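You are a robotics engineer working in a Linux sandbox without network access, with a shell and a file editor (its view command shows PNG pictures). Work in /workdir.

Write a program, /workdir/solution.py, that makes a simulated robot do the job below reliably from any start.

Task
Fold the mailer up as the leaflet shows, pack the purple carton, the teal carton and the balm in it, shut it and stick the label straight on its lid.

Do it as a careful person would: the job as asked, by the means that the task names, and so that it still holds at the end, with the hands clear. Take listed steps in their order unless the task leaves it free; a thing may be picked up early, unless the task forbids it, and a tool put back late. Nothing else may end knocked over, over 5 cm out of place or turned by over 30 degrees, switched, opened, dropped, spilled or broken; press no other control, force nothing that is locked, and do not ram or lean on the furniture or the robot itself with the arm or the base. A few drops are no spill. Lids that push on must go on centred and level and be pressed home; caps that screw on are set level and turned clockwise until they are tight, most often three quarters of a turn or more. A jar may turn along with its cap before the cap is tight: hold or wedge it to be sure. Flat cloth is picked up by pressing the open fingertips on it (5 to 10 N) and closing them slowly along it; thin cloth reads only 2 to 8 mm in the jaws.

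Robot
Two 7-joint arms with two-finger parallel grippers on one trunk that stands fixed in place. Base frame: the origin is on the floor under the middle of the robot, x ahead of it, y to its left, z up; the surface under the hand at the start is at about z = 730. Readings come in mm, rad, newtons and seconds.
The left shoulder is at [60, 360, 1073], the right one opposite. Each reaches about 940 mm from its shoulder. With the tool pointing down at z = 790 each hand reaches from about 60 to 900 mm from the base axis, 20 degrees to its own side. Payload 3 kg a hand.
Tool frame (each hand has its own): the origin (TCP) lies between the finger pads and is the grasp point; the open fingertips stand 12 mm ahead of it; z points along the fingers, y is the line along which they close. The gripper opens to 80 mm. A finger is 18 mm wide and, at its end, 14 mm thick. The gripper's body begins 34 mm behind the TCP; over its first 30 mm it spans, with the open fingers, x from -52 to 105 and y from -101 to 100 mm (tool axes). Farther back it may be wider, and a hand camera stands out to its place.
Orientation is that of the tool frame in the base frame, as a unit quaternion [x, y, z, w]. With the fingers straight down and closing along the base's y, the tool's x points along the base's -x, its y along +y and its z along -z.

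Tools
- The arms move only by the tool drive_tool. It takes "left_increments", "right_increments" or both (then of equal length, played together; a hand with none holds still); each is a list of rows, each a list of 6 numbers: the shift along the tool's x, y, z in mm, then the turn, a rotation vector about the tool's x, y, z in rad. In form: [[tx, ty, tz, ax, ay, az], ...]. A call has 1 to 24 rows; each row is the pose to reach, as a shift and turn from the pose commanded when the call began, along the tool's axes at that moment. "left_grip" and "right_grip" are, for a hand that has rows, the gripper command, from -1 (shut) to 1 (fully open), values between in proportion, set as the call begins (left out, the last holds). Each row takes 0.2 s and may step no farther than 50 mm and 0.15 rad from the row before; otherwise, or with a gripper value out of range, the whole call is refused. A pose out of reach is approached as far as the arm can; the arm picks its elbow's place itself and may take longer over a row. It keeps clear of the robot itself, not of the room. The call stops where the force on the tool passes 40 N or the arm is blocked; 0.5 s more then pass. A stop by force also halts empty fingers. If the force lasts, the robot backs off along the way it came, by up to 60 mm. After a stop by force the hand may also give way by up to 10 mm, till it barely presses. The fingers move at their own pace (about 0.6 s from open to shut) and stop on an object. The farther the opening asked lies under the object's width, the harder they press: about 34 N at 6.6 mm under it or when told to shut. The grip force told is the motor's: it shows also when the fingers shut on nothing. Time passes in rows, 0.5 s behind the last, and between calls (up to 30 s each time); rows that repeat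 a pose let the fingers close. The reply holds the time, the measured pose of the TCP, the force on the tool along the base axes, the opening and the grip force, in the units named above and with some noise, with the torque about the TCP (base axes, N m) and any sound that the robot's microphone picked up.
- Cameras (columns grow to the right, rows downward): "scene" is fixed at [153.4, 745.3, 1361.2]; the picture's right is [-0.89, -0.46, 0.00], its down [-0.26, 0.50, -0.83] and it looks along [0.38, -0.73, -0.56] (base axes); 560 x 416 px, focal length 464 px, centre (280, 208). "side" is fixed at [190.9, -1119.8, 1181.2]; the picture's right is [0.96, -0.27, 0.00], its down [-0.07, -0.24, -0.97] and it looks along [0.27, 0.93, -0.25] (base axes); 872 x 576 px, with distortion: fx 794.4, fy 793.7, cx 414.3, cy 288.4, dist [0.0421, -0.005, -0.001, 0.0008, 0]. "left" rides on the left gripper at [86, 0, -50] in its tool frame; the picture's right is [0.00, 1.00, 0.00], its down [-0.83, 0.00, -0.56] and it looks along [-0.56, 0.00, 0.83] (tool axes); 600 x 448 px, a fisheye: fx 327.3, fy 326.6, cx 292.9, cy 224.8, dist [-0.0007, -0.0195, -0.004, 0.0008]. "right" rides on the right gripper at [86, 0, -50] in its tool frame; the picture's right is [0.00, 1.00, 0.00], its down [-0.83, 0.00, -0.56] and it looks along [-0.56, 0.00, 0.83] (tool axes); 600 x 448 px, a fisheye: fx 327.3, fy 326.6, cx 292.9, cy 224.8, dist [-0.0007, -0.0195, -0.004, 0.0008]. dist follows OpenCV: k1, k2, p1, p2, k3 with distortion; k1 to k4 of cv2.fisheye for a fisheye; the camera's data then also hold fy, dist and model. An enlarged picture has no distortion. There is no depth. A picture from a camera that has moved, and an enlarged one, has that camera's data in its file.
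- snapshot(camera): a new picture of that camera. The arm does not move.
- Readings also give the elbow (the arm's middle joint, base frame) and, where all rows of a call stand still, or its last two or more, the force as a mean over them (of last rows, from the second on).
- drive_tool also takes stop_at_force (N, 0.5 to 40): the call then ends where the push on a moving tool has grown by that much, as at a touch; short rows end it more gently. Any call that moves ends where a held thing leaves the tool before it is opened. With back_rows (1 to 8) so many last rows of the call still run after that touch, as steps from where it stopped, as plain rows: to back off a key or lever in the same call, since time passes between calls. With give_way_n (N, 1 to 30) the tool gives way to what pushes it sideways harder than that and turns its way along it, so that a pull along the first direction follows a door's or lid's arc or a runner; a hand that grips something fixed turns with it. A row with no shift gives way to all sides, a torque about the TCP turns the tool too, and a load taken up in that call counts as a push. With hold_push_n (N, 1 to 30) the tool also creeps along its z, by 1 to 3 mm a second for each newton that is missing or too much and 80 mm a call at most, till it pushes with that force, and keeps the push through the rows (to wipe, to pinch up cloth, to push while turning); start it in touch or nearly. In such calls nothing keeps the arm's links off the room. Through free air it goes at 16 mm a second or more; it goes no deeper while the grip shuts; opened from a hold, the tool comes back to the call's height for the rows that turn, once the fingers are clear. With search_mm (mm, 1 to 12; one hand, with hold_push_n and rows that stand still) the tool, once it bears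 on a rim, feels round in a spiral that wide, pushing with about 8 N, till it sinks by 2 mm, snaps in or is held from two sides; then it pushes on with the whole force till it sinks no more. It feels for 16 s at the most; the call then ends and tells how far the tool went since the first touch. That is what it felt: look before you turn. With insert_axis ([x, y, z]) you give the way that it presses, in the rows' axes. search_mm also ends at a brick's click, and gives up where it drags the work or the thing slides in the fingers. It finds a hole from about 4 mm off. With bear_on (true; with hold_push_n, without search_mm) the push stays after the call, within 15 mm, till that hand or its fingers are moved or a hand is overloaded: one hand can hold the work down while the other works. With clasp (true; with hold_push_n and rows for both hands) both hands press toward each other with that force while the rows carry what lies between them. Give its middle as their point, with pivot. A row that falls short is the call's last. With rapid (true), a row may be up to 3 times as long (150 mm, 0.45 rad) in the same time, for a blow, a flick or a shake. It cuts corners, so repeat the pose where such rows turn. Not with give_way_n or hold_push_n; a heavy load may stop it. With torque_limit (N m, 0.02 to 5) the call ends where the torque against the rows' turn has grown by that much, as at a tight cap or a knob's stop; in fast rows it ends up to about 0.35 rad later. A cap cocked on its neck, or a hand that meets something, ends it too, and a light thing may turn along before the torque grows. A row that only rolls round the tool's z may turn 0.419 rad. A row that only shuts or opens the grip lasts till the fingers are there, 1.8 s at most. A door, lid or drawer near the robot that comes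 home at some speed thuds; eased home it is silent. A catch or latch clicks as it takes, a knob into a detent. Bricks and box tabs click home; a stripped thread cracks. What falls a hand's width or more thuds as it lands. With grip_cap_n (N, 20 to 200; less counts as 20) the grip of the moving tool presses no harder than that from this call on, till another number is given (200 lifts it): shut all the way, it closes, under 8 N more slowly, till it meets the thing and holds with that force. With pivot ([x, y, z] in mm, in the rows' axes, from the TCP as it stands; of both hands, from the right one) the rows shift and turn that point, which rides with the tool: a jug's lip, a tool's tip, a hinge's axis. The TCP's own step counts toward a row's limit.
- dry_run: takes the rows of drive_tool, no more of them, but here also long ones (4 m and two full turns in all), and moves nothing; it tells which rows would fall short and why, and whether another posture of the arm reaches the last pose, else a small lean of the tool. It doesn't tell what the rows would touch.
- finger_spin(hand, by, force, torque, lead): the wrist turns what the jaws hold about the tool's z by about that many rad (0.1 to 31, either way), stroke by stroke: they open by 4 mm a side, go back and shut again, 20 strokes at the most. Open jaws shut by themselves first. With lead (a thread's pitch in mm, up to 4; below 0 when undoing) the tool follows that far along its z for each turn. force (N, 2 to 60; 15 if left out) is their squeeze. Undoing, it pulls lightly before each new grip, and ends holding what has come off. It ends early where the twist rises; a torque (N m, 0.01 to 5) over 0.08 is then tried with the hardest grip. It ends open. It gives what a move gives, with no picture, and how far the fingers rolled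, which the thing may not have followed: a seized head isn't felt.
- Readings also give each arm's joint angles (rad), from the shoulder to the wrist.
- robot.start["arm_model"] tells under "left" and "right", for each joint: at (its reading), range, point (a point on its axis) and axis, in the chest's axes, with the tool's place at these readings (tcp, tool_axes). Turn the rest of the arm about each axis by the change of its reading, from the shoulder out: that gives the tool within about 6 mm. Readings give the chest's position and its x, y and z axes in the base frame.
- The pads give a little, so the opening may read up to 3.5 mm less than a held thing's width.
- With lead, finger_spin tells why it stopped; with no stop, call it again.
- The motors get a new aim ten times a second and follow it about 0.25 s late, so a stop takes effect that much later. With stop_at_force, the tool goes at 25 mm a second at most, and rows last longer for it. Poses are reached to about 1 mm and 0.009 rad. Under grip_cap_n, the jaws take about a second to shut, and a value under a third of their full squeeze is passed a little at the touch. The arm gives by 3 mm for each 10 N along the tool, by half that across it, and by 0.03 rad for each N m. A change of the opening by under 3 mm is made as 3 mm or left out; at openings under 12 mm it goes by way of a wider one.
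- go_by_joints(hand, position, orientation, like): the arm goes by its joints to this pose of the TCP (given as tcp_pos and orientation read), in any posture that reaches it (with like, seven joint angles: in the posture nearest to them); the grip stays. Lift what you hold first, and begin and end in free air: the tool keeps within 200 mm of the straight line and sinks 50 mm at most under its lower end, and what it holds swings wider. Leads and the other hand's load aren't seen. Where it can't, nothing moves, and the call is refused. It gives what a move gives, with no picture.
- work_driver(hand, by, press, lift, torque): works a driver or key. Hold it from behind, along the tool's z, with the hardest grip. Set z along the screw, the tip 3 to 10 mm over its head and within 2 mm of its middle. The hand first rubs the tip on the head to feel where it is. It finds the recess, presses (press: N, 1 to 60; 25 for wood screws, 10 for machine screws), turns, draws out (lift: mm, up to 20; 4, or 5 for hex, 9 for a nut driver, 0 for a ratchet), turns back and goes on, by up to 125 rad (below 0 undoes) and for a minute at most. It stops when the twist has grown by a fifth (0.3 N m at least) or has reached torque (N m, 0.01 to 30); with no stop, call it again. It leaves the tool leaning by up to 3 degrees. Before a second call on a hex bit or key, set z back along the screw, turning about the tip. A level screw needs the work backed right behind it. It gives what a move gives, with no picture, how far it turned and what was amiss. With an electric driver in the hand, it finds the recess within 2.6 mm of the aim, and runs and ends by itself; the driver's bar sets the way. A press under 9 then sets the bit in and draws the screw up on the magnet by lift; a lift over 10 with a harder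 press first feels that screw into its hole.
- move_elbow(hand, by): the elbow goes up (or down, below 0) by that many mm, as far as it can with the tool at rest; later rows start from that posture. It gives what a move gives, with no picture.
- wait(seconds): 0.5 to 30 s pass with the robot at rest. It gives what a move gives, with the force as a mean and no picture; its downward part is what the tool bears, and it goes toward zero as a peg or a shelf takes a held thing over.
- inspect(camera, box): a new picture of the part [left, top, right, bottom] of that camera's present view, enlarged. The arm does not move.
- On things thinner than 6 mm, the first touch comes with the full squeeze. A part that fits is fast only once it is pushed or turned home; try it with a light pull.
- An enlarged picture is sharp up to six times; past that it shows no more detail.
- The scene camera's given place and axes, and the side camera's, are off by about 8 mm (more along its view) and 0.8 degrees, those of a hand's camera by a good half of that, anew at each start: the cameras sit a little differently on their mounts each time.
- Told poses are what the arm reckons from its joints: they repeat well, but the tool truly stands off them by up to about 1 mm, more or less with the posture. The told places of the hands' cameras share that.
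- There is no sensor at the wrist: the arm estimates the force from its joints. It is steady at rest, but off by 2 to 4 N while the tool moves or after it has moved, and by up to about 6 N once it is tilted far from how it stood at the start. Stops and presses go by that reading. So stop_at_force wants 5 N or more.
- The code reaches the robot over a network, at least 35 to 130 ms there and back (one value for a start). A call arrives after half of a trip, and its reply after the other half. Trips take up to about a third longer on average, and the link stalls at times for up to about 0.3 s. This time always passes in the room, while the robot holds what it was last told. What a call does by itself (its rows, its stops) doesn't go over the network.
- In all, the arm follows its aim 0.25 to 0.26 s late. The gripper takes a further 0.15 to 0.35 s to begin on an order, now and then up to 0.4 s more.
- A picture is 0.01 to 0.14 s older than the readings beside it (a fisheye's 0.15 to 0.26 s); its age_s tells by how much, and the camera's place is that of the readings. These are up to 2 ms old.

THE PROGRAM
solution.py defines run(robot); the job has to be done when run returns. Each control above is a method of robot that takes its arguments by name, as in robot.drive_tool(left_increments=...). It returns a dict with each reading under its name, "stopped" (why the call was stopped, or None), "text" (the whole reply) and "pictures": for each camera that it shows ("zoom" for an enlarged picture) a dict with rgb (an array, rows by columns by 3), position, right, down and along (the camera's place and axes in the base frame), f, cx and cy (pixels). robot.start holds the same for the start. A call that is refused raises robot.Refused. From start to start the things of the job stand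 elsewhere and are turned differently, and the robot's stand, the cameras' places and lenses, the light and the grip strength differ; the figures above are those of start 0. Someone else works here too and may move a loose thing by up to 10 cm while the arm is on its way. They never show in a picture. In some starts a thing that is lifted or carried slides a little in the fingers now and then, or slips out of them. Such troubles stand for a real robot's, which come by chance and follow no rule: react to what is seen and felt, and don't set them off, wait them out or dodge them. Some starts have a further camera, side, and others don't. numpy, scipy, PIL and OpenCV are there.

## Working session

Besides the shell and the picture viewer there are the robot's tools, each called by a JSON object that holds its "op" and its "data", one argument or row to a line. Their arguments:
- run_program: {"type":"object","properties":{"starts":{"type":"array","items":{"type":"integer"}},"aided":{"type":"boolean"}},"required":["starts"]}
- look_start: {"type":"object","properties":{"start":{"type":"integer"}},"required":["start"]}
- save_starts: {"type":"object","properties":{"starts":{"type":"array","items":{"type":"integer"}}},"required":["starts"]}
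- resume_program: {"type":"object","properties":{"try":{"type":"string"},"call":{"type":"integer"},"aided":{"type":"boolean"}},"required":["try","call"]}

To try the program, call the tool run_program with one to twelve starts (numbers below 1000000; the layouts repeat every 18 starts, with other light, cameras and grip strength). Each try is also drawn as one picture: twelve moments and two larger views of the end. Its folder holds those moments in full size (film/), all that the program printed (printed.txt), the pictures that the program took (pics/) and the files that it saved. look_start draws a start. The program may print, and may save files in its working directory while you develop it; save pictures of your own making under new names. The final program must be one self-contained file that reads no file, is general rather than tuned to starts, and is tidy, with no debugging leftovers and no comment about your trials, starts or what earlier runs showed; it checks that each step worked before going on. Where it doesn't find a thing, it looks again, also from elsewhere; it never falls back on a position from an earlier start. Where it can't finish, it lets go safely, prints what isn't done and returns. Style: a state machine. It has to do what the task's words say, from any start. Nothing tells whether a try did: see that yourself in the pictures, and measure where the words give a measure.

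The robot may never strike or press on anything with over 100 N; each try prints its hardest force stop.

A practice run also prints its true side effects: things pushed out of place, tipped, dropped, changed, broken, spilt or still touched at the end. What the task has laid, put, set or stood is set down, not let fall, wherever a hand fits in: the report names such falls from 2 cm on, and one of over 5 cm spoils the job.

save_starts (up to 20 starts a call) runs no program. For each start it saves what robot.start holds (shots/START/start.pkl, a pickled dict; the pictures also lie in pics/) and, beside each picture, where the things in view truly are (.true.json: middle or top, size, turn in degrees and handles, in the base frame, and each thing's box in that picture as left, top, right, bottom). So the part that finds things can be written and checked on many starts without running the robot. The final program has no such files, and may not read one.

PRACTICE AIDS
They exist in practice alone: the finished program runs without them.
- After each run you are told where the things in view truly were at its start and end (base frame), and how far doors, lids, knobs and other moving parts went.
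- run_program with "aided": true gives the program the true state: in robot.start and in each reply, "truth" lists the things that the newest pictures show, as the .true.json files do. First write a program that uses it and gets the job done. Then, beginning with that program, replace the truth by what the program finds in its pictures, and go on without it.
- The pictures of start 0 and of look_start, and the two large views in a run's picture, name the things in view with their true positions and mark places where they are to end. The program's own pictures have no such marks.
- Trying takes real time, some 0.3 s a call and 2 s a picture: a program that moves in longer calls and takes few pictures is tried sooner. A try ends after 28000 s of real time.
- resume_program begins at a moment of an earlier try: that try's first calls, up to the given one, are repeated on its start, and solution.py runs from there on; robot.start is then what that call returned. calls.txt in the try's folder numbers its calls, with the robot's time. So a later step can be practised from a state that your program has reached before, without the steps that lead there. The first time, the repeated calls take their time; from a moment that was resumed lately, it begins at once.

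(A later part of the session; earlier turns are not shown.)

```bash
cd /workdir && sed -n 420,790p src/g_job.py
```

```text
        self.expect({("ear", s, end): 81}, sweep_of(("ear", s, end), -9, 90, 15))
        arms.go(s, [ear(a) for a in np.linspace(start, 140, 9)], turn=0.13)
        arms.wait(5)
        arms.go(s, [ear(a) for a in np.linspace(140, 84, 4)])
        arms.let_go(s, 24)

    def crease_side(self, s):
        """Rolls the box over a side's crease by its front wall, so that the side flap stays lifted."""
        if self.angle("outer", s) < 22:
            arms, box = self.arms, self.mailer.pose
            pinch = front_pinch(LEFT, -s * 45, self.angle("front") + 1, z=17)

            def rolled(a):
                return box @ up(about((-s, 0, 0), (0, s * HALF_WIDTH, CARD / 2), a) @ pinch, -2 * min(1, a / 20))

            self.stand_by(RIGHT)
            if s == LEFT:
                arms.swing(LEFT, self.lookout(LEFT), roll=-1.05)
            self.hover({LEFT: up(rolled(0), 90)}, 40)
            arms.go(LEFT, up(rolled(0), 12), step=20)
            arms.go(LEFT, rolled(0), step=6)
            self.pinch(LEFT)
            self.expect({("outer", s): 39}, sweep_of(("outer", s), 0, 60))
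            arms.go(LEFT, [rolled(a) for a in range(8, 81, 8)], step=14)
            arms.wait(6)
            arms.go(LEFT, [rolled(a) for a in range(72, -1, -8)], step=22)
            arms.let_go(LEFT, rise=65)
            self.observe()
            self.require(self.angle("outer", s) >= 22, "a side flap stays flat")
        return ("crease_side", LEFT) if s == RIGHT else ("make_room", "sides", "roll_side", RIGHT)

    def roll_side(self, s):
        """Stands a side wall up, rolls its inner half over the ears and presses its tabs home."""
        if self.angle("outer", s) < 22:
            return ("crease_side", s)
        if not self.locked(s):
            arms, box, helper = self.arms, self.mailer.pose, -s
            back, slope = self.angle("back"), self.angle("back") + self.angle("lid")

            def finger(outer, fold, distance, gap, lean, with_back):
                v, z = side_point(outer, fold, distance)
                return box @ put(downward(0, 0, s * lean), [0, -s * (gap / 2 + FINGER * with_back), 12], [0, s * v, z])

            def wing(a):
                return box @ lid_frame(a, slope + a - back) @ put(downward(0, 22), TIP, [LID_HINGE + 54, helper * WING_HINGE, 22])

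            hold = box @ front_pinch(helper, helper * 66, 89, 8, 38)
            start = finger(min(30, self.angle("outer", s) - 6), 0, 64, 0, 0, 1)
            self.hover({helper: up(hold, 70), s: up(start, 80)}, {helper: 44, s: 0}, grip_cap_n=200)
            arms.move({helper: hold, s: start}, step=15)
            self.pinch(helper)
            arms.go(helper, up(hold, -2))
            self.expect(side_shapes(s)[-1] | {"back": 88, "front": 88, ("ear", s, FRONT): 90, ("ear", s, BACK): 90}, side_shapes(s))
            arms.go(s, [finger(*p, 1) for p in ((39, 0, 50, 0, 0), (55, 2, 50, 0, 4), (70, 6, 51, 0, 8), (85, 12, 52, 0, 12))], step=8)
            arms.go(s, [finger(87, fold, 52, 64, 15, 1) for fold in (30, 45, 60)], 64, step=6)
            if back < 83:
                arms.let_go(helper, rise=75)
                arms.go(helper, up(wing(back), 70), 40)
                arms.go(helper, wing(back), step=15)
                self.pinch(helper)
                arms.go(helper, wing(91), step=8)
            arms.go(s, [finger(outer, fold, 39, 64, 15, 0) for outer, fold in ((87, 78), (87, 92), (88, 105))], step=5)
            for fold, distance, gap, lean in ((120, 40, 50, 12), (135, 41, 41, 9), (150, 41, 33, 6), (165, 40, 23, 2)):
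                arms.go(s, [finger(89, fold, distance, gap, lean, 0)] * 2, gap, step=6)
                if fold == 135 and back >= 83:
                    self.step_aside(helper)
            self.seat(s, held=back < 83)
            self.observe()
            self.require(self.locked(s), "a side wall is not locked")
        return ("roll_side", LEFT) if s == RIGHT else ("make_room", "shutting", "pick", 0)

    def locked(self, s):
        return self.angle("outer", s) > 82 and self.angle("top", s) + self.angle("inner", s) > 160

    def step_aside(self, s, width=30):
        self.arms.grip(s, width)
        clear, axes = drawn_back(self.arms.aim[s], 42), self.mailer.pose[:3, :3]
        self.arms.go(s, [frame(axes @ shift) @ clear for shift in ((0, 0, 0), (0, s * 60, 15), (0, s * 170, 110))])

    def seat(self, s, held):
        """Squeezes a rolled wall flat and pushes it down till its tabs click into their slots."""
        arms, box = self.arms, self.mailer.pose

        def wall(z, rock=0):
            return box @ put(downward(0, rock), TIP, [0, s * 94.7, z])

        arms.go(s, [wall(z) for z in (24, 24, 25, 26)], 0)
        for _ in range(5):
            if arms.width(s) < 10.5:
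                break
            arms.go(s, [wall(26, rock) for rock in (4, -4, 0)], turn=0.05)
        arms.go(s, [wall(24)] * 2, grip_cap_n=20)
        for _ in range(3):
            rocking = [arms.aim[s] @ about((0, 1, 0), TIP, a) for a in (0, 0, 0, 0, 0, 0, 2, 4, 2, 0, -2, -4, -2, 0)]
            arms.go(s, rocking, hold_push_n=26)
            arms.aim[s] = up(arms.pose(s), -arms.force(s)[2] / STIFFNESS)
            if "click" in arms.last["text"]:
                break
        arms.go(s, wall(18), step=5, grip_cap_n=200)
        if held:
            self.step_aside(-s)
        arms.grip(s, 26)
        arms.go(s, wall(100))

    def approach(self, good):
        """Looks for one of the goods beside the mailer, brings the hand over it and makes sure that it is still there."""
        arms, plan, y = self.arms, Plan(self.room.edge, 950, -480, 350, 3), self.mailer.place[1] - 310
        for x, yaw in ((680, 0), (680, 120), (560, -50), (720, 60), (480, 30)):
            arms.go(RIGHT, arms.over(RIGHT, frame([x, y, TABLE + 290], downward(yaw))), 80)
            if good.find(*self.pictures([RIGHT]), plan, self.mailer):
                arms.go(RIGHT, arms.over(RIGHT, up(self.grasp(good), 100), TABLE + 170), 42, grip_cap_n=20)
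                if good.shows(*self.pictures([RIGHT]), 8):
                    return
        raise Trouble(f"the {good.name} is not found")

    def packed(self, good):
        """Looks into the box, if need be from a second side, as a top may glare."""
        arms = self.arms
        for yaw, v in ((0, 0), (70, -40)):
            arms.go(RIGHT, arms.over(RIGHT, self.mailer.pose @ put(downward(yaw), TIP, [10, v, 195])), 80)
            if good.share_in(*self.pictures([RIGHT]), self.mailer) > 0.35:
                return True
        return False

    def grasp(self, good):
        return put(downward((good.place[2] + 60) % 180 - 60), TIP, [*good.place[:2], good.top - GRASP_DEPTH])

    def pick(self, number):
        """Takes one of the goods by its sides and lifts it, unless it lies in the box."""
        arms, good = self.arms, self.goods[number]
        self.stand_by(LEFT)
        if good.lifted and self.packed(good):
            return ("pick", number + 1) if number + 1 < len(self.goods) else ("crease_tuck",)
        self.approach(good)
        grasp = self.grasp(good)
        arms.go(RIGHT, arms.over(RIGHT, up(grasp, 25), TABLE + 100))
        arms.go(RIGHT, grasp, step=10)
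        arms.grip(RIGHT, 0)
        self.require(abs(arms.width(RIGHT) - good.size[1]) < 6, f"the {good.name} is not in the fingers")
        good.lifted, self.in_hand = True, good
        arms.carrying.add(RIGHT)
        return ("lay_in", number)

    def lay_in(self, number):
        """Carries the held thing round the open lid and sets it down in its berth."""
        arms, good = self.arms, self.goods[number]
        if RIGHT in arms.carrying and arms.width(RIGHT) > 15:
            berth, beside = (self.mailer.pose @ put(downward(0), TIP, place)
                             for place in ([3, good.berth, 23.5], [10, -165, 110]))
            arms.go(RIGHT, arms.over(RIGHT, beside, TABLE + 122) + [up(berth, 87)], step=30)
            self.confirm()
            arms.go(RIGHT, up(berth, 30), step=25)
            arms.go(RIGHT, berth, step=10)
        arms.carrying.clear()
        arms.grip(RIGHT, 33)
        arms.go(RIGHT, up(arms.aim[RIGHT], 70))
        return ("pick", number)

    def put_back(self):
        arms, grasp = self.arms, self.grasp(self.in_hand)
        arms.go(RIGHT, arms.over(RIGHT, up(grasp, 20)))
        arms.go(RIGHT, grasp, step=10)
        arms.carrying.clear()

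    def opening(self):
        return 180 - self.angle("back") - self.angle("lid")

    def hold_box(self, other, width):
        """The right hand pinches the right side wall while the left comes to a pose."""
        arms, hold = self.arms, self.mailer.pose @ put(downward(0, -20), TIP, [-38, -94.7, 40])
        self.hover({RIGHT: drawn_back(hold, 80), LEFT: other}, {RIGHT: 30, LEFT: width}, grip_cap_n=200)
        arms.go(RIGHT, hold, step=15)
        self.pinch(RIGHT)
        arms.go(RIGHT, up(hold, -2))

    def crease_tuck(self):
        """Lifts the lid by its tuck flap, pinches the flap and bends it over."""
        self.observe()
        if self.angle("tuck") > 50:
            return ("shut_lid",)
        arms, box, gap, v = self.arms, self.mailer.pose, 56, 40

        def far(point, lean):
            return box @ lid_finger(point, v, gap / 2, lean)

        def ramp(opening, lean):
            return far(on_tuck(opening, 0, 56) - 15 * lid_way(90 + lean), lean)

        def pinch(opening, fold):
            return box @ lid_finger(on_tuck(opening, fold, 35, 0), v, 0, opening - fold - 90)

        self.hold_box(far((250, 170), 10), gap)
        arms.go(LEFT, far((250, 100), 25))
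        self.expect({"tuck": 71, "lid": -73}, sweep_of("lid", -100, -40), sweep_of("tuck", 0, 90, 15))
        arms.go(LEFT, [far((248, 45), 28), ramp(183, 28), ramp(170, 30), ramp(160, 34), ramp(150, 38), pinch(131, 0)], step=12)
        self.pinch(LEFT)
        arms.go(LEFT, [pinch(*p) for p in ((138, 15), (146, 32), (154, 50), (162, 70))], step=12, turn=0.1)
        self.step_aside(RIGHT, 26)
        arms.go(LEFT, [pinch(*p) for p in ((168, 90), (173, 108), (176, 126))], step=12, turn=0.1)
        arms.wait(3)
        arms.go(LEFT, [pinch(168, 100), pinch(160, 75)], step=12)
        arms.grip(LEFT, 30)
        arms.go(LEFT, drawn_back(arms.aim[LEFT], 50))
        self.observe()
        self.require(self.angle("tuck") > 50, "the tuck flap is not creased")
        return ("shut_lid",)

    def shut_lid(self):
        """Brings the lid over by its tuck flap, steers the flap behind the front wall and presses the lid home."""
        if self.opening() < 25:
            return ("press_lid", "take_label")
        arms, box = self.arms, self.mailer.pose

        def behind(opening, fold, v=40.0):
            return box @ lid_finger(on_tuck(opening, fold, 44), v, -20 - FINGER)

        def hooked(opening, fold, v, gap=40):
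            return box @ lid_finger(on_tuck(opening, fold, 31), v, -gap / 2)

        def astride(opening, fold, on_flap, on_top):
            flap, top = on_tuck(opening, fold, on_flap), on_lid(opening, on_top)
            return box @ lid_finger((flap + top) / 2, 32, 0, -bearing(top - flap)), np.linalg.norm(top - flap)

        def pressing(opening, gap):
            return box @ lid_finger(on_lid(opening, 62), 32, gap / 2)

        opening, fold = self.opening(), self.angle("tuck")
        if opening > 104:
            start = min(opening + 4, 170)
            self.hold_box(up(behind(start, 55), 60), 40)
            arms.go(LEFT, behind(start, 55), step=15)
            path = ((168, 72), (165, 85), (160, 94), (153, 102), (145, 102), (130, 102), (115, 102), (103, 102))
            arms.go(LEFT, [behind(*p) for p in path if p[0] < start] + [hooked(101, 102, 40), hooked(90, 102, 40)], step=10)
            self.step_aside(RIGHT, 26)
        else:
            start = hooked(opening + 2, fold - 10, 36)
            self.hover({LEFT: up(start, 50), RIGHT: self.lookout(RIGHT, side=280)}, {LEFT: 40})
            arms.go(LEFT, start, step=10)
        self.expect({"lid": 90, "back": 90, "tuck": 89}, sweep_of("lid", -90, 90), sweep_of("tuck", 60, 100))
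        path = ((85, 101, 40), (78, 96, 37), (70, 90, 34), (62, 86, 32))
        arms.go(LEFT, [hooked(*p) for p in path if p[0] < opening] or arms.aim[LEFT], step=10)
        stop = box @ put(spin((1, 0, 0), 24) @ downward(180, 38), [-9, 0, 12], [64, -33, 40])
        beside = [frame(box[:3, :3] @ shift) @ stop for shift in ((25, -190, 90), (25, -60, 35), (13, 0, 2))]
        away = box @ frame([110, -270, 230], downward(130))
        arms.swing(RIGHT, away)
        arms.go(RIGHT, beside, 80)
        arms.go(RIGHT, stop, step=5)
        arms.go(LEFT, [hooked(min(60, opening), 96, 32, 44), hooked(min(55, opening), 104, 32, 44)], 44, step=10)
        for shape in ((50, 110, 34, 38), (40, 116, 34, 48), (33, 118, 34, 55), (26, 118, 32, 60), (19, 114, 29, 62)):
            pose, gap = astride(*shape)
            arms.go(LEFT, pose, gap, step=5)
        arms.go(LEFT, pressing(17, gap + 14), gap + 14, step=5)
        arms.go(LEFT, [pressing(a, 80) for a in (17, 16, 14, 10, 5, 0, -2, -4)], 80, step=4)
        arms.wait(3)
        arms.go(LEFT, pressing(3, 80), step=2)
        arms.go(LEFT, up(arms.aim[LEFT], 120))
        arms.go(RIGHT, beside[::-1] + [away])
        self.observe()
        self.require(self.opening() < AJAR, "the lid does not stay shut")
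        return ("take_label",)

    def press_lid(self, *then):
        """Presses a lid home that stands ajar."""
        if self.opening() >= AJAR:
            arms, box = self.arms, self.mailer.pose
            path = [box @ lid_finger(on_lid(a, 25), 40, 0) for a in (self.opening() + 10, 0, -3)]
            self.hover({LEFT: up(path[0], 40)}, 0)
            arms.go(LEFT, path, step=4)
            arms.wait(3)
            arms.go(LEFT, path[::-1], step=4)
            self.expect({"lid": 90, "back": 90}, sweep_of("lid", 40, 90))
            self.observe()
            self.require(self.opening() < AJAR, "the lid does not stay shut")
        return then

    def take_label(self):
        """Pinches the label's free end and peels it off the feeder."""
        arms = self.arms
        self.stand_by(RIGHT)
        arms.swing(RIGHT, frame([-80, -240, 0]) @ self.aside(RIGHT), roll=1.2)  # its shoulder gives the left wrist room
        for _ in range(3):
            seen = self.room.label
            arms.go(LEFT, arms.over(LEFT, put(downward(seen[2] - 90), TIP, [seen[0] + 30, seen[1] + 30, TABLE + 210])), 40)
            found = find_label(self.pictures([LEFT]), Plan(seen[0] - 200, seen[0] + 200, seen[1] - 200, seen[1] + 200, 3))
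            self.require(found is not None, "the label is not found")
            self.room.label = found
            if np.hypot(*(found - seen)[:2]) < 25:
                break
        label = on_table(*self.room.label, TABLE + LABEL_HEIGHT)
        for self.slant in (0, 8, 14, 17, 20):
            grasp = label @ label_pinch([-31, 0, 0], self.slant)
            if arms.reaches(LEFT, [frame([-4, -4, z]) @ grasp for z in (70, 0)]):
                break
        arms.go(LEFT, [up(grasp, 70), up(grasp, 35)], 62)
        arms.go(LEFT, grasp, step=10)
        arms.grip(LEFT, 0, grip_cap_n=20)
        arms.go(LEFT, up(grasp, 70), step=5)
        carried = self.mailer.pose @ label_pinch([*LABEL_BERTH, 200], self.slant)
        arms.go(LEFT, [frame([40, 40, 125]) @ grasp, carried])
        arms.swing(RIGHT, self.aside(RIGHT))
        arms.go(RIGHT, arms.over(RIGHT, self.mailer.pose @ BESIDE_LID))
        _, contrast = fit_rectangle(self.pictures([RIGHT]), self.room.label, LABEL, label[2, 3])
        self.require(contrast < 0.25, "the label is still on the feeder")
        arms.carrying.add(LEFT)
        return ("lay_label",)

    def lay_label(self):
        """Lays the label on the lid from its far end on, pins it and draws the fingers out from under it."""
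        arms, box, (u, v) = self.arms, self.mailer.pose, LABEL_BERTH
        if LEFT not in arms.carrying:
            return ("press_label",)

        def laying(back, height):
            return box @ label_pinch([u + 45 - back, v + 1, LID_TOP - 0.5 + height + 6.5 * sin(self.slant)], self.slant)

        lean, away = downward(180, 38, -15), box @ BESIDE_LID
        pin = box @ put(lean, lowest_corner(lean), [u + 23, v, LID_TOP])
        beside = [frame(box[:3, :3] @ shift) @ pin for shift in ((60, -120, 90), (20, -20, 30))]
        arms.go(LEFT, arms.over(LEFT, laying(49, 120)))
        arms.go(RIGHT, arms.over(RIGHT, away))
        self.confirm()
        arms.go(LEFT, laying(49, 70))
        arms.go(LEFT, [laying(*p) for p in ((49, 58), (53, 53), (61, 44), (67, 33), (71, 22), (73, 12))], step=5)
        arms.go(RIGHT, beside + [up(pin, 8)], 0)
        arms.go(RIGHT, up(pin, -4), step=3)
        arms.carrying.clear()
        arms.go(LEFT, [laying(73, 12), laying(70, 15), laying(67.5, 17.5)], 16)
        arms.go(LEFT, laying(100, 17.5), step=3)
        arms.go(LEFT, [laying(115, 50), laying(100, 150)], step=20)
        arms.go(RIGHT, [up(pin, 12)] + beside[::-1] + [away])
        self.observe()
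        return ("press_label",)

    def stuck_label(self):
        """Where the label lies on the lid, in the mailer's frame."""
        guess = [*moved(self.mailer.pose, [*LABEL_BERTH, 0])[:2], self.mailer.place[2]]
        place, contrast = fit_rectangle(self.views, guess, LABEL, TABLE + LID_TOP, 20, np.arange(-20, 20.5))
        self.require(contrast > 0.11, "the label is not on the lid")
        return place

    def press_label(self):
        """Presses the label down all along its length."""
        arms, label = self.arms, on_table(*self.stuck_label())
        spots = [label @ put(downward(180), TIP, [along, 0, LID_TOP - 0.5]) for along in (36, 18, 0, -18, -37)]
        arms.go(RIGHT, arms.over(RIGHT, up(spots[0], 40)), 18)
        for spot in spots:
            arms.go(RIGHT, [up(spot, 20), up(spot, 8)], step=20)
            arms.go(RIGHT, [up(spot, -4)] * 2, step=4)
            arms.go(RIGHT, up(spot, 20))
        return ("check",)

    def check(self):
        """A last look at the lid and the label."""
        self.observe()
        if self.opening() >= AJAR:
            return ("press_lid", "check")
        self.require(abs(wrap(self.stuck_label()[2] - self.mailer.place[2])) < 5, "the label is askew")
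        return None


def run(robot):
    Job(robot).run()
```

```bash
cd /workdir && cat src/d_room.py; cat dev/tail.py; cat dev/build.py; cat dev/ed.py; cat dev/log.sh dev/x.sh dev/m.sh
```

```text
# ---------------------------------------------------------------------------- finding work space

SHELF = 185.0  # what overhangs the table must end before the robot's own shelf
CLOTH_AREA = 100.0 ** 2  # the least that a cloth covers
BLANK = [panel.outline for panel in PANELS.values()]

# For each part of the job: the table that it needs, what the hands sweep at a low height, and
# where the arms reach it best.
SPACE = {
    "front": (BLANK, [rectangle(-130, 190, -170, 190)], (470, 135)),
    "lid": (BLANK, [rectangle(95, 300, -190, 190), rectangle(180, 220, -268, 268)], (470, 125)),
    "sides": ([rectangle(-63, 63, -232, 232), rectangle(-63, 252, -92, 92)],
              [rectangle(-105, 105, -248, 248), rectangle(100, 190, -180, 180)], (478, 125)),
    "shutting": ([rectangle(-65, 240, -100, 100), rectangle(240, 290, 0, 80)],
                 [rectangle(-195, 240, -130, 100), rectangle(60, 235, -230, -100)], (460, 115)),
}


def grown(mask, cells):
    change = cv2.dilate if cells > 0 else cv2.erode
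    return change(mask.astype(np.uint8), np.ones((2 * abs(cells) + 1,) * 2, np.uint8))


def opened(mask, cells):
    return cv2.morphologyEx(mask.astype(np.uint8), cv2.MORPH_OPEN, np.ones((cells, cells), np.uint8))


class Cloth:
    """A cloth of the board's colour beside the flat blank: its middle, and where it meets the blank's rim."""

    def __init__(self, view, blank):
        self.plan, self.blank = Plan(150, 900, -150, 750, 3), blank
        pink = (view.chroma > PINK) * (1 - view.silhouette(blank))
        seen = self.plan.from_above([view], TABLE + CARD, lambda _: pink)
        _, labels, stats, _ = cv2.connectedComponentsWithStats(opened(seen > 0.5, 3))
        largest = labels == 1 + np.argmax([*stats[1:, cv2.CC_STAT_AREA], CLOTH_AREA / self.plan.cell ** 2])
        self.patch = grown(grown(largest, 4), -4).astype(np.float32)
        self.middle = self.plan.points[self.patch > 0].sum(0) / max(self.patch.sum(), 1)
        rim, outward = (np.vstack([getattr(panel, part) for panel in PANELS.values()]) for part in ("rim", "outward"))
        beyond = [moved(blank.pose, at_height(rim + distance * outward, 0))[:, :2] for distance in (0, 7, 14)]
        self.contact = beyond[0][self.plan.read(self.patch, beyond[1:]).min(0) > 0.5]

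    def hem(self, side):
        """The nearest point of the hem on one side of the contact with room for the fingers, and the way inward."""
        plan, contact = self.plan, self.contact.mean(0)
        border = self.patch > grown(self.patch, -1)
        inward = np.dstack(np.gradient(cv2.GaussianBlur(self.patch, (0, 0), 2)))[border]
        inward /= np.linalg.norm(inward, axis=1, keepdims=True) + 1e-9
        points, gap = plan.points[border], plan.gap(plan.under(self.blank))
        room = np.min([plan.read(gap, points + depth * inward) for depth in (-22, 0, 20, 40)], 0)
        across = (points - contact) @ ((self.middle - contact)[::-1] * (-side, side))
        best = np.argmin(np.linalg.norm(points - contact, axis=1) + 1000 * ((room < 13) | (across < 0)))
        return points[best], inward[best]


class Room:
    """A map of what stands around the mailer."""

    def __init__(self, edge, label):
        self.edge, self.label = edge, label
        self.plan = Plan(60, 1100, -450, 750, 5)
        self.mat, self.lain, self.pink = np.zeros((3, *self.plan.shape), bool)
        self.cloth = self.things = self.tall_things = None

    def update(self, views, mailer):
        """Free is where the mat has been seen, where the mailer has lain, and before the table's edge."""
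        plan, x = self.plan, self.plan.points[..., 0]
        green, seen = plan.tally(views, TABLE, lambda view: view.chroma < GREEN)
        pink, _ = plan.tally(views, TABLE, lambda view: view.chroma > 2 * PINK)
        self.mat |= green >= np.clip(seen - 1, 1, 2)
        covered = grown(plan.under(mailer), 1) > 0
        self.lain |= covered
        self.pink = np.where(seen > 0, (pink > 0.6 * seen) & ~covered, self.pink)
        taken = opened(~self.mat & ~self.lain & (x > self.edge + 25), 4)
        self.cloth = np.zeros(plan.shape, np.uint8)
        for contour in cv2.findContours(opened(taken * self.pink, 5), cv2.RETR_EXTERNAL, cv2.CHAIN_APPROX_SIMPLE)[0]:
            if cv2.contourArea(contour) * plan.cell ** 2 > CLOTH_AREA:
                cv2.fillConvexPoly(self.cloth, cv2.convexHull(contour), 1)
        feeder = plan.paint([moved(on_table(*self.label), at_height(FEEDER, 0))])
        self.things = self.nearness(taken | self.cloth | feeder | (x < SHELF))
        self.tall_things = self.nearness(feeder | grown(self.cloth, -4))

    def distance(self, point):
        return np.linalg.norm(self.plan.points - point[:2], axis=2)

    def nearness(self, taken):
        return np.exp(-self.plan.gap(taken) / 8) + np.minimum(self.plan.gap(1 - taken), 50) / 5

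    def crowding(self, shape, yaw):
        """For each place of a shape, how much it comes near or into other things."""
        return self.plan.sweep(self.things, self.plan.stamp(shape, yaw), outside=10)

    def cheapest(self, cost, yaw):
        return np.array([*self.plan.points[np.unravel_index(cost.argmin(), cost.shape)], yaw])

    def best_place(self, part, x_range=(0, np.inf)):
        """A place, square to the robot, with room for a part of the job and near to where the arms work best."""
        table, hands, wish = SPACE[part]
        x, y = np.moveaxis(self.plan.points, 2, 0)
        cost = self.crowding(table, 0) + self.plan.sweep(self.tall_things, self.plan.stamp(hands, 0))
        cost += ((x - wish[0]) / 8) ** 2 + ((y - wish[1]) / 22) ** 2
        cost[(x < x_range[0]) | (x > x_range[1])] = np.inf
        return self.cheapest(cost, 0.0)

    def cloth_near(self, blank):
        return (self.cloth * (self.plan.gap(self.plan.under(blank)) < 30)).any()

    def way_out(self, blank, contact):
        """A place for the blank that is clear of the points at which something touches it."""
        yaw = blank.place[2]
        touched = np.min([self.distance(point) for point in contact], 0) < 45
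        covered = self.plan.sweep(self.nearness(touched.astype(np.uint8)), self.plan.stamp(BLANK, yaw))
        cost = self.crowding(BLANK, yaw) + 0.3 * covered + 0.3 * self.distance(blank.place)
        cost[self.plan.points[..., 0] < self.edge + 100] = np.inf
        return self.cheapest(cost, yaw)

    def route(self, start, goal):
        """Places that take the flat blank to a goal: first into the clear, then turning bit by bit."""
        turn = wrap(goal[2] - start[2])
        steps = math.ceil(abs(turn) / 9)
        places = [np.array([*start[:2], goal[2] - turn])]
        for k in range(steps if steps > 1 else 0):
            yaw = goal[2] - turn * (1 - k / steps)
            here = places[-1]
            swung = here[:2] + 50 * (heading(here[2]) - heading(yaw))
            cost = self.crowding(BLANK, yaw) + 0.5 * self.distance(swung) + 0.3 * self.distance(goal)
            places.append(self.cheapest(cost, yaw))
        return places + [goal]



# ================= practice harness
import pickle,time,inspect,traceback
np.set_printoptions(suppress=True,linewidth=220,formatter={'float_kind':lambda x:'%.1f'%x})
_T0=time.time()
def print(*a): open('log.txt','a').write(' '.join(str(x) for x in a)+'\n')
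def detail(*a): open('moves.txt','a').write(' '.join(str(x) for x in a)+'\n')
TN={'front':'front wall','back':'back wall','lid':'lid','tuck':'tuck flap'}; SH={'front':'F','back':'B','lid':'L','tuck':'T'}
for _s in HAND:
    for _e in WALL: TN['ear',_s,_e]=f'{HAND[_s]} {WALL[_e]} ear'; SH['ear',_s,_e]=HAND[_s][0]+WALL[_e][0]+'e'
    for _k,_n in(('wing','lid wing'),('outer','outer wall'),('top','wall top'),('inner','inner wall')): TN[_k,_s]=f'{HAND[_s]} {_n}'; SH[_k,_s]=HAND[_s][0]+_k[0]
KNOWN=['t','chest position','chest axes']+[h+x for h in HAND.values() for x in ('_tcp_pos','_orientation','_ft_force','_wrist_torque','_gripper_width','_gripper_force','_joint angles','_elbow'," joints allow a turn about the tool's z of")]
class Spy:
    def __init__(s,r,n): s.r=r; s.start=r.start; s.Refused=r.Refused; s.n=n; s.tr={}; s.when={}; s.t=r.start['t']; s.job=None; s.pics=[]
    def __getattr__(s,k):
        def f(**a):
            r=getattr(s.r,k)(**a); s.n+=1; s.t=r.get('t',s.t)
            if k in('snapshot','inspect'):
                for t in r.get('truth',[]): s.tr[t['name']]=t; s.when[t['name']]=s.n
            elif k=='dry_run': detail(s.n,'%.0f'%s.t,'dry',r['text'][:120])
            elif s.job:
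                fr=[x for x in inspect.stack(0) if x.lineno>JOB0 and x.lineno<JOB1 and x.function not in('hover','<lambda>','pinch','step','run')]
                I=inv(s.job.mailer.pose) if s.job.mailer else np.eye(4); o=''
                for h in HAND:
                    if HAND[h]+'_increments' in a or a.get('hand')==HAND[h]:
                        P=frame(r[HAND[h]+'_tcp_pos'],Rotation.from_quat(r[HAND[h]+'_orientation']).as_matrix())
                        o+=f" {HAND[h][0].upper()}{np.round(moved(I@P,TIP)).astype(int)} F{np.round(I[:3,:3]@r[HAND[h]+'_ft_force']).astype(int)} w{r[HAND[h]+'_gripper_width']:.1f}"; q=r[HAND[h]+'_joint angles']
                        if max(abs(q[0]),abs(q[2]))>1.9 or k=='go_by_joints': o+=f' q{[round(x,2) for x in q]}'
                txt=[l[:160] for l in r['text'].split('\n') if l.split(':')[0] not in KNOWN and 'stops so far' not in l and 'ruth' not in l and 'mean force' not in l and l.strip()]
                detail(s.n,'%.0f'%s.t,fr[0].function if fr else '',fr[0].lineno-JOB0 if fr else 0,re.sub(r'\s+',' ',o).replace('[ ','['),*txt)
                if txt and k!='wait' and(r['stopped'] or 'heard' in r['text'] or 'reach' in r['text'] or 'leant' in r['text']): print('   !',s.n,fr[0].function if fr else '',fr[0].lineno-JOB0 if fr else 0,*txt)
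            return r
        return f
class Dev(Job):
    KEEP=('mounts','unsure')
    def save(s,state):
        d=dict(state=state,n=s.robot.n,mounts=s.mounts,unsure=s.unsure,aim=s.arms.aim,arms=(s.arms.aimed_width,s.arms.carrying),goods=[{k:v for k,v in g.__dict__.items() if k!='likeness'} for g in s.goods],mailer=s.mailer and (s.mailer.place,s.mailer.angles),room=s.room and {k:v for k,v in s.room.__dict__.items() if k!='plan'},last={k:v for k,v in s.arms.last.items() if k not in('pictures','truth')},
               extra={k:v for k,v in s.__dict__.items() if k not in('robot','arms','mounts','unsure','mailer','room','goods','views','in_hand')})
        pickle.dump(d,open(f'state_{s.robot.n}.pkl','wb'))
    def load(s,d):
        s.mounts=d['mounts']; s.unsure=d['unsure']; s.arms.aim=d['aim']; s.arms.last=d['last']; s.__dict__.update(d.get('extra',{}))
        if 'arms' in d:
            s.arms.aimed_width,s.arms.carrying=d['arms']
            for g,x in zip(s.goods,d['goods']): g.__dict__.update(x)
        if d['mailer']: s.mailer=Mailer(*d['mailer'][0],d['mailer'][1])
        if d['room']: s.room=Room(0,0); s.room.__dict__.update(d['room'])
    def shot(s):
        for c in('scene','side'):
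            try: s.robot.snapshot(camera=c)
            except s.robot.Refused: pass
    def step(s,state):
        if STOP and state[:len(STOP)]==STOP: return None
        s.save(state); print(f'[{s.robot.n} {s.robot.t:.0f}s/{time.time()-_T0:.0f}]',*state)
        try: return Job.step(s,state)
        except Trouble: s.shot(); print('   shot',s.robot.n); raise
    def pictures(s,sides=(LEFT,RIGHT)):
        V=Job.pictures(s,sides); n=s.robot.n
        pickle.dump(dict(sides=sides,hands={k:(s.arms.pose(k),s.arms.width(k)) for k in HAND},mounts=s.mounts,unsure=s.unsure,mailer=s.mailer and (s.mailer.place,s.mailer.angles),truth={k:v for k,v in s.robot.tr.items() if s.robot.when[k]>n-len(sides)}),open(f'look_{n}.pkl','wb'))
        return V
    def report(s,tag,fit):
        tr=s.robot.tr; m=fit.mailer; o=f'   {tag} {s.robot.n} {m.place} s{fit.share:.2f} d{fit.doubt:.1f}'
        if 'mailer' in tr:
            t=tr['mailer']; e=m.place-[*t['centre'][:2],t['yaw']+90]; e[2]=wrap(e[2]); o+=f' err{e}'+(f" TILT{t['tilt']}" if t.get('tilt') else '')
        for k,a in m.angles.items():
            n='mailer '+TN[k]; t=tr[n]['now'] if n in tr and s.robot.when[n]>s.robot.n-2 else None
            if (abs(a)>3 or abs(t or 0)>3) and (k in s.fresh or t is not None and abs(a-t)>7): o+=f' {SH[k]}={a:.0f}'+(f'/{t:.0f}' if t is not None else '')
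        print(re.sub(r'(?<=\S) +',' ',o).replace('[ ','['))
    def locate(s,views):
        s.fresh={k for c in s.unsure for k in c[0]}; fit=Job.locate(s,views); s.report('see',fit); return fit
    def survey(s):
        r=Job.survey(s); tr=s.robot.tr
        print('   edge %.1f'%s.room.edge,'label',s.room.label,'blank',s.mailer.place,tr.get('mailer',{}).get('centre'),tr.get('mailer',{}).get('yaw',0)+90,s.mounts[1],s.mounts[-1]); return r
    def packed(s,g):
        r=Job.packed(s,g); t=s.robot.tr.get(g.name)
        print('   packed',g.name,r,t and (moved(inv(s.mailer.pose),t['centre']),t['yaw'],t['tilt'])); return r
    def grasp(s,g):
        t=s.robot.tr.get(g.name)
        if t: detail('   grasp',g.name,g.top,g.place-[*t['centre'][:2],t['yaw']],t['centre'])
        return Job.grasp(s,g)
    def stuck_label(s):
        p=Job.stuck_label(s); print('   stuck',moved(inv(s.mailer.pose),[*p[:2],0])[:2],'%.1f'%wrap(p[2]-s.mailer.place[2])); return p
    def tt(s,tag,*names,cam='scene'):
        s.robot.snapshot(camera=cam); tr=s.robot.tr; t=tr['mailer']
        print('  ',tag,s.robot.n,moved(inv(s.mailer.pose),t['centre']),'yaw',t['yaw']+90,'tilt',t['tilt'],*[f"{SH[k]}={tr.get('mailer '+TN[k],{}).get('now')}" for k in names],*[(s.mailer.pose[:3,:3].T@s.arms.force(h)).astype(int) for h in HAND],s.arms.last['left_gripper_force'])
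def run(robot):
    d=pickle.load(open(RESUME,'rb')) if RESUME else None
    spy=Spy(robot,d['n'] if d else 0); job=Dev(spy); spy.job=job
    try:
        if d: job.load(d)
        job.run(STATE or (d['state'] if d else ('survey',)))
    except Exception: print(traceback.format_exc())
    job.save(None); job.shot(); t=spy.tr.get('label')
    if t and job.mailer and t['centre'][2]<802: print('   label',moved(inv(job.mailer.pose),t['centre']),'turn',wrap(t['yaw']+90-job.mailer.place[2]),t.get('tilt'),t.get('foot_top_z'))
    tw=[[v['centre'] for v in t if 'towel' in v['name']] for t in(robot.start.get('truth',[]),spy.tr.values())]; print('   towel',*tw)
    print(f'END [{spy.n} {spy.t:.0f}s/{time.time()-_T0:.0f}]')
def _lc(s):
    c=Job.see_cloth(s); print('   cloth',s.robot.n,len(c.contact),c.middle,s.robot.tr.get('pink towel',{}).get('centre')); return c
Dev.see_cloth=_lc
_fr=fit_rectangle
def fit_rectangle(*a,**k):
    r=_fr(*a,**k); detail('   rect',r[0],'%.2f'%r[1]); return r
_si=Good.share_in
def _share(s,*a): r=_si(s,*a); detail('   share',s.name,'%.2f'%r); return r
Good.share_in=_share
"build.py final | [stop=state] [resume=TRY:N] [state=...] [extra=file]"
import sys,glob
a=dict(x.split('=',1) for x in sys.argv[1:] if '=' in x); F=sorted(glob.glob('/workdir/src/*.py')); parts=[open(f).read() for f in F]; src=''.join(parts)
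if 'final' not in sys.argv:
    j0=sum(p.count('\n') for p in parts[:-1]); tup=lambda k:eval('('+a[k]+',)') if k in a else None
    res='/workdir/runs/%s/state_%s.pkl'%tuple(a['resume'].split(':')) if 'resume' in a else None
    src+=f"\nJOB0,JOB1={j0},{src.count(chr(10))}\nSTOP={tup('stop')!r}\nSTATE={tup('state')!r}\nRESUME={res!r}\n"+open('/workdir/dev/tail.py').read()
    if 'extra' in a: src+=open(a['extra']).read()
open('/workdir/solution.py','w').write(src); compile(src,'s','exec')
def sub(path, pairs):
    path='/workdir/src/'+path; s=open(path).read()
    for a,b in pairs:
        assert s.count(a)==1,(path,s.count(a),a[:70])
        s=s.replace(a,b)
    open(path,'w').write(s)
def block(path,start,end,new):
    path='/workdir/src/'+path; s=open(path).read(); assert s.count(start)==1,(s.count(start),start)
    i=s.index(start); j=s.index(end,i+1) if end else len(s); open(path,'w').write(s[:i]+new+s[j:])
#!/usr/bin/env python
"brief log: states folded into one line, with troubles, stops and results"
import sys,glob,re
for d in sorted(glob.glob(f'/workdir/runs/{sys.argv[1]}*' if '_' not in sys.argv[1] else f'/workdir/runs/{sys.argv[1]}')):
    o='== '+d.split('/')[-1]+' '; last=''
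    for l in open(d+'/log.txt').read().split('\n'):
        if l.startswith('['): w=l[1:].split(); last=f"{w[0]}:{w[2]}{w[3] if len(w)==4 else ''} "; o+=last*('-v' in sys.argv); continue
        if re.match(r'   (see|shot|edge|contrast)|.*packed.*True|.*the arm was stopped|.*click, click$|.*free_blank.*as much as|$',l): continue
        for a,b in(('the force on the tool passed its limit at','F'),(r' \(the readings are.*',''),(', approached as far as the arm can',''),('stopped in ','')): l=re.sub(a,b,l)
        o+=('\n' if re.match(r'   !|\w+:',l) else ' | ')+('' if '-v' in sys.argv else last)+l.strip()[:150]; last=''
    print(o)
for d in /workdir/runs/$1*; do echo == $d; grep -v '^   zoom\|^   edge\|^\[' $d/log.txt | sed 's/the force on the tool passed its limit at/F/; s/ (the readings.*//; s/, approached as far as the arm can//; s/; the commanded pose.*//; s/\.0\b//g' | cut -c1-${2:-200}; done
m () 
{ 
    awk -v a=$2 -v b=$3 '$1>=a && $1<=b && $3!="pictures"' runs/$1/moves.txt | sed 's/the force on the tool passed its limit at/F/; s/ (the readings.*//; s/, approached as far as the arm can//' | cut -c1-${4:-190};
    echo
}
```

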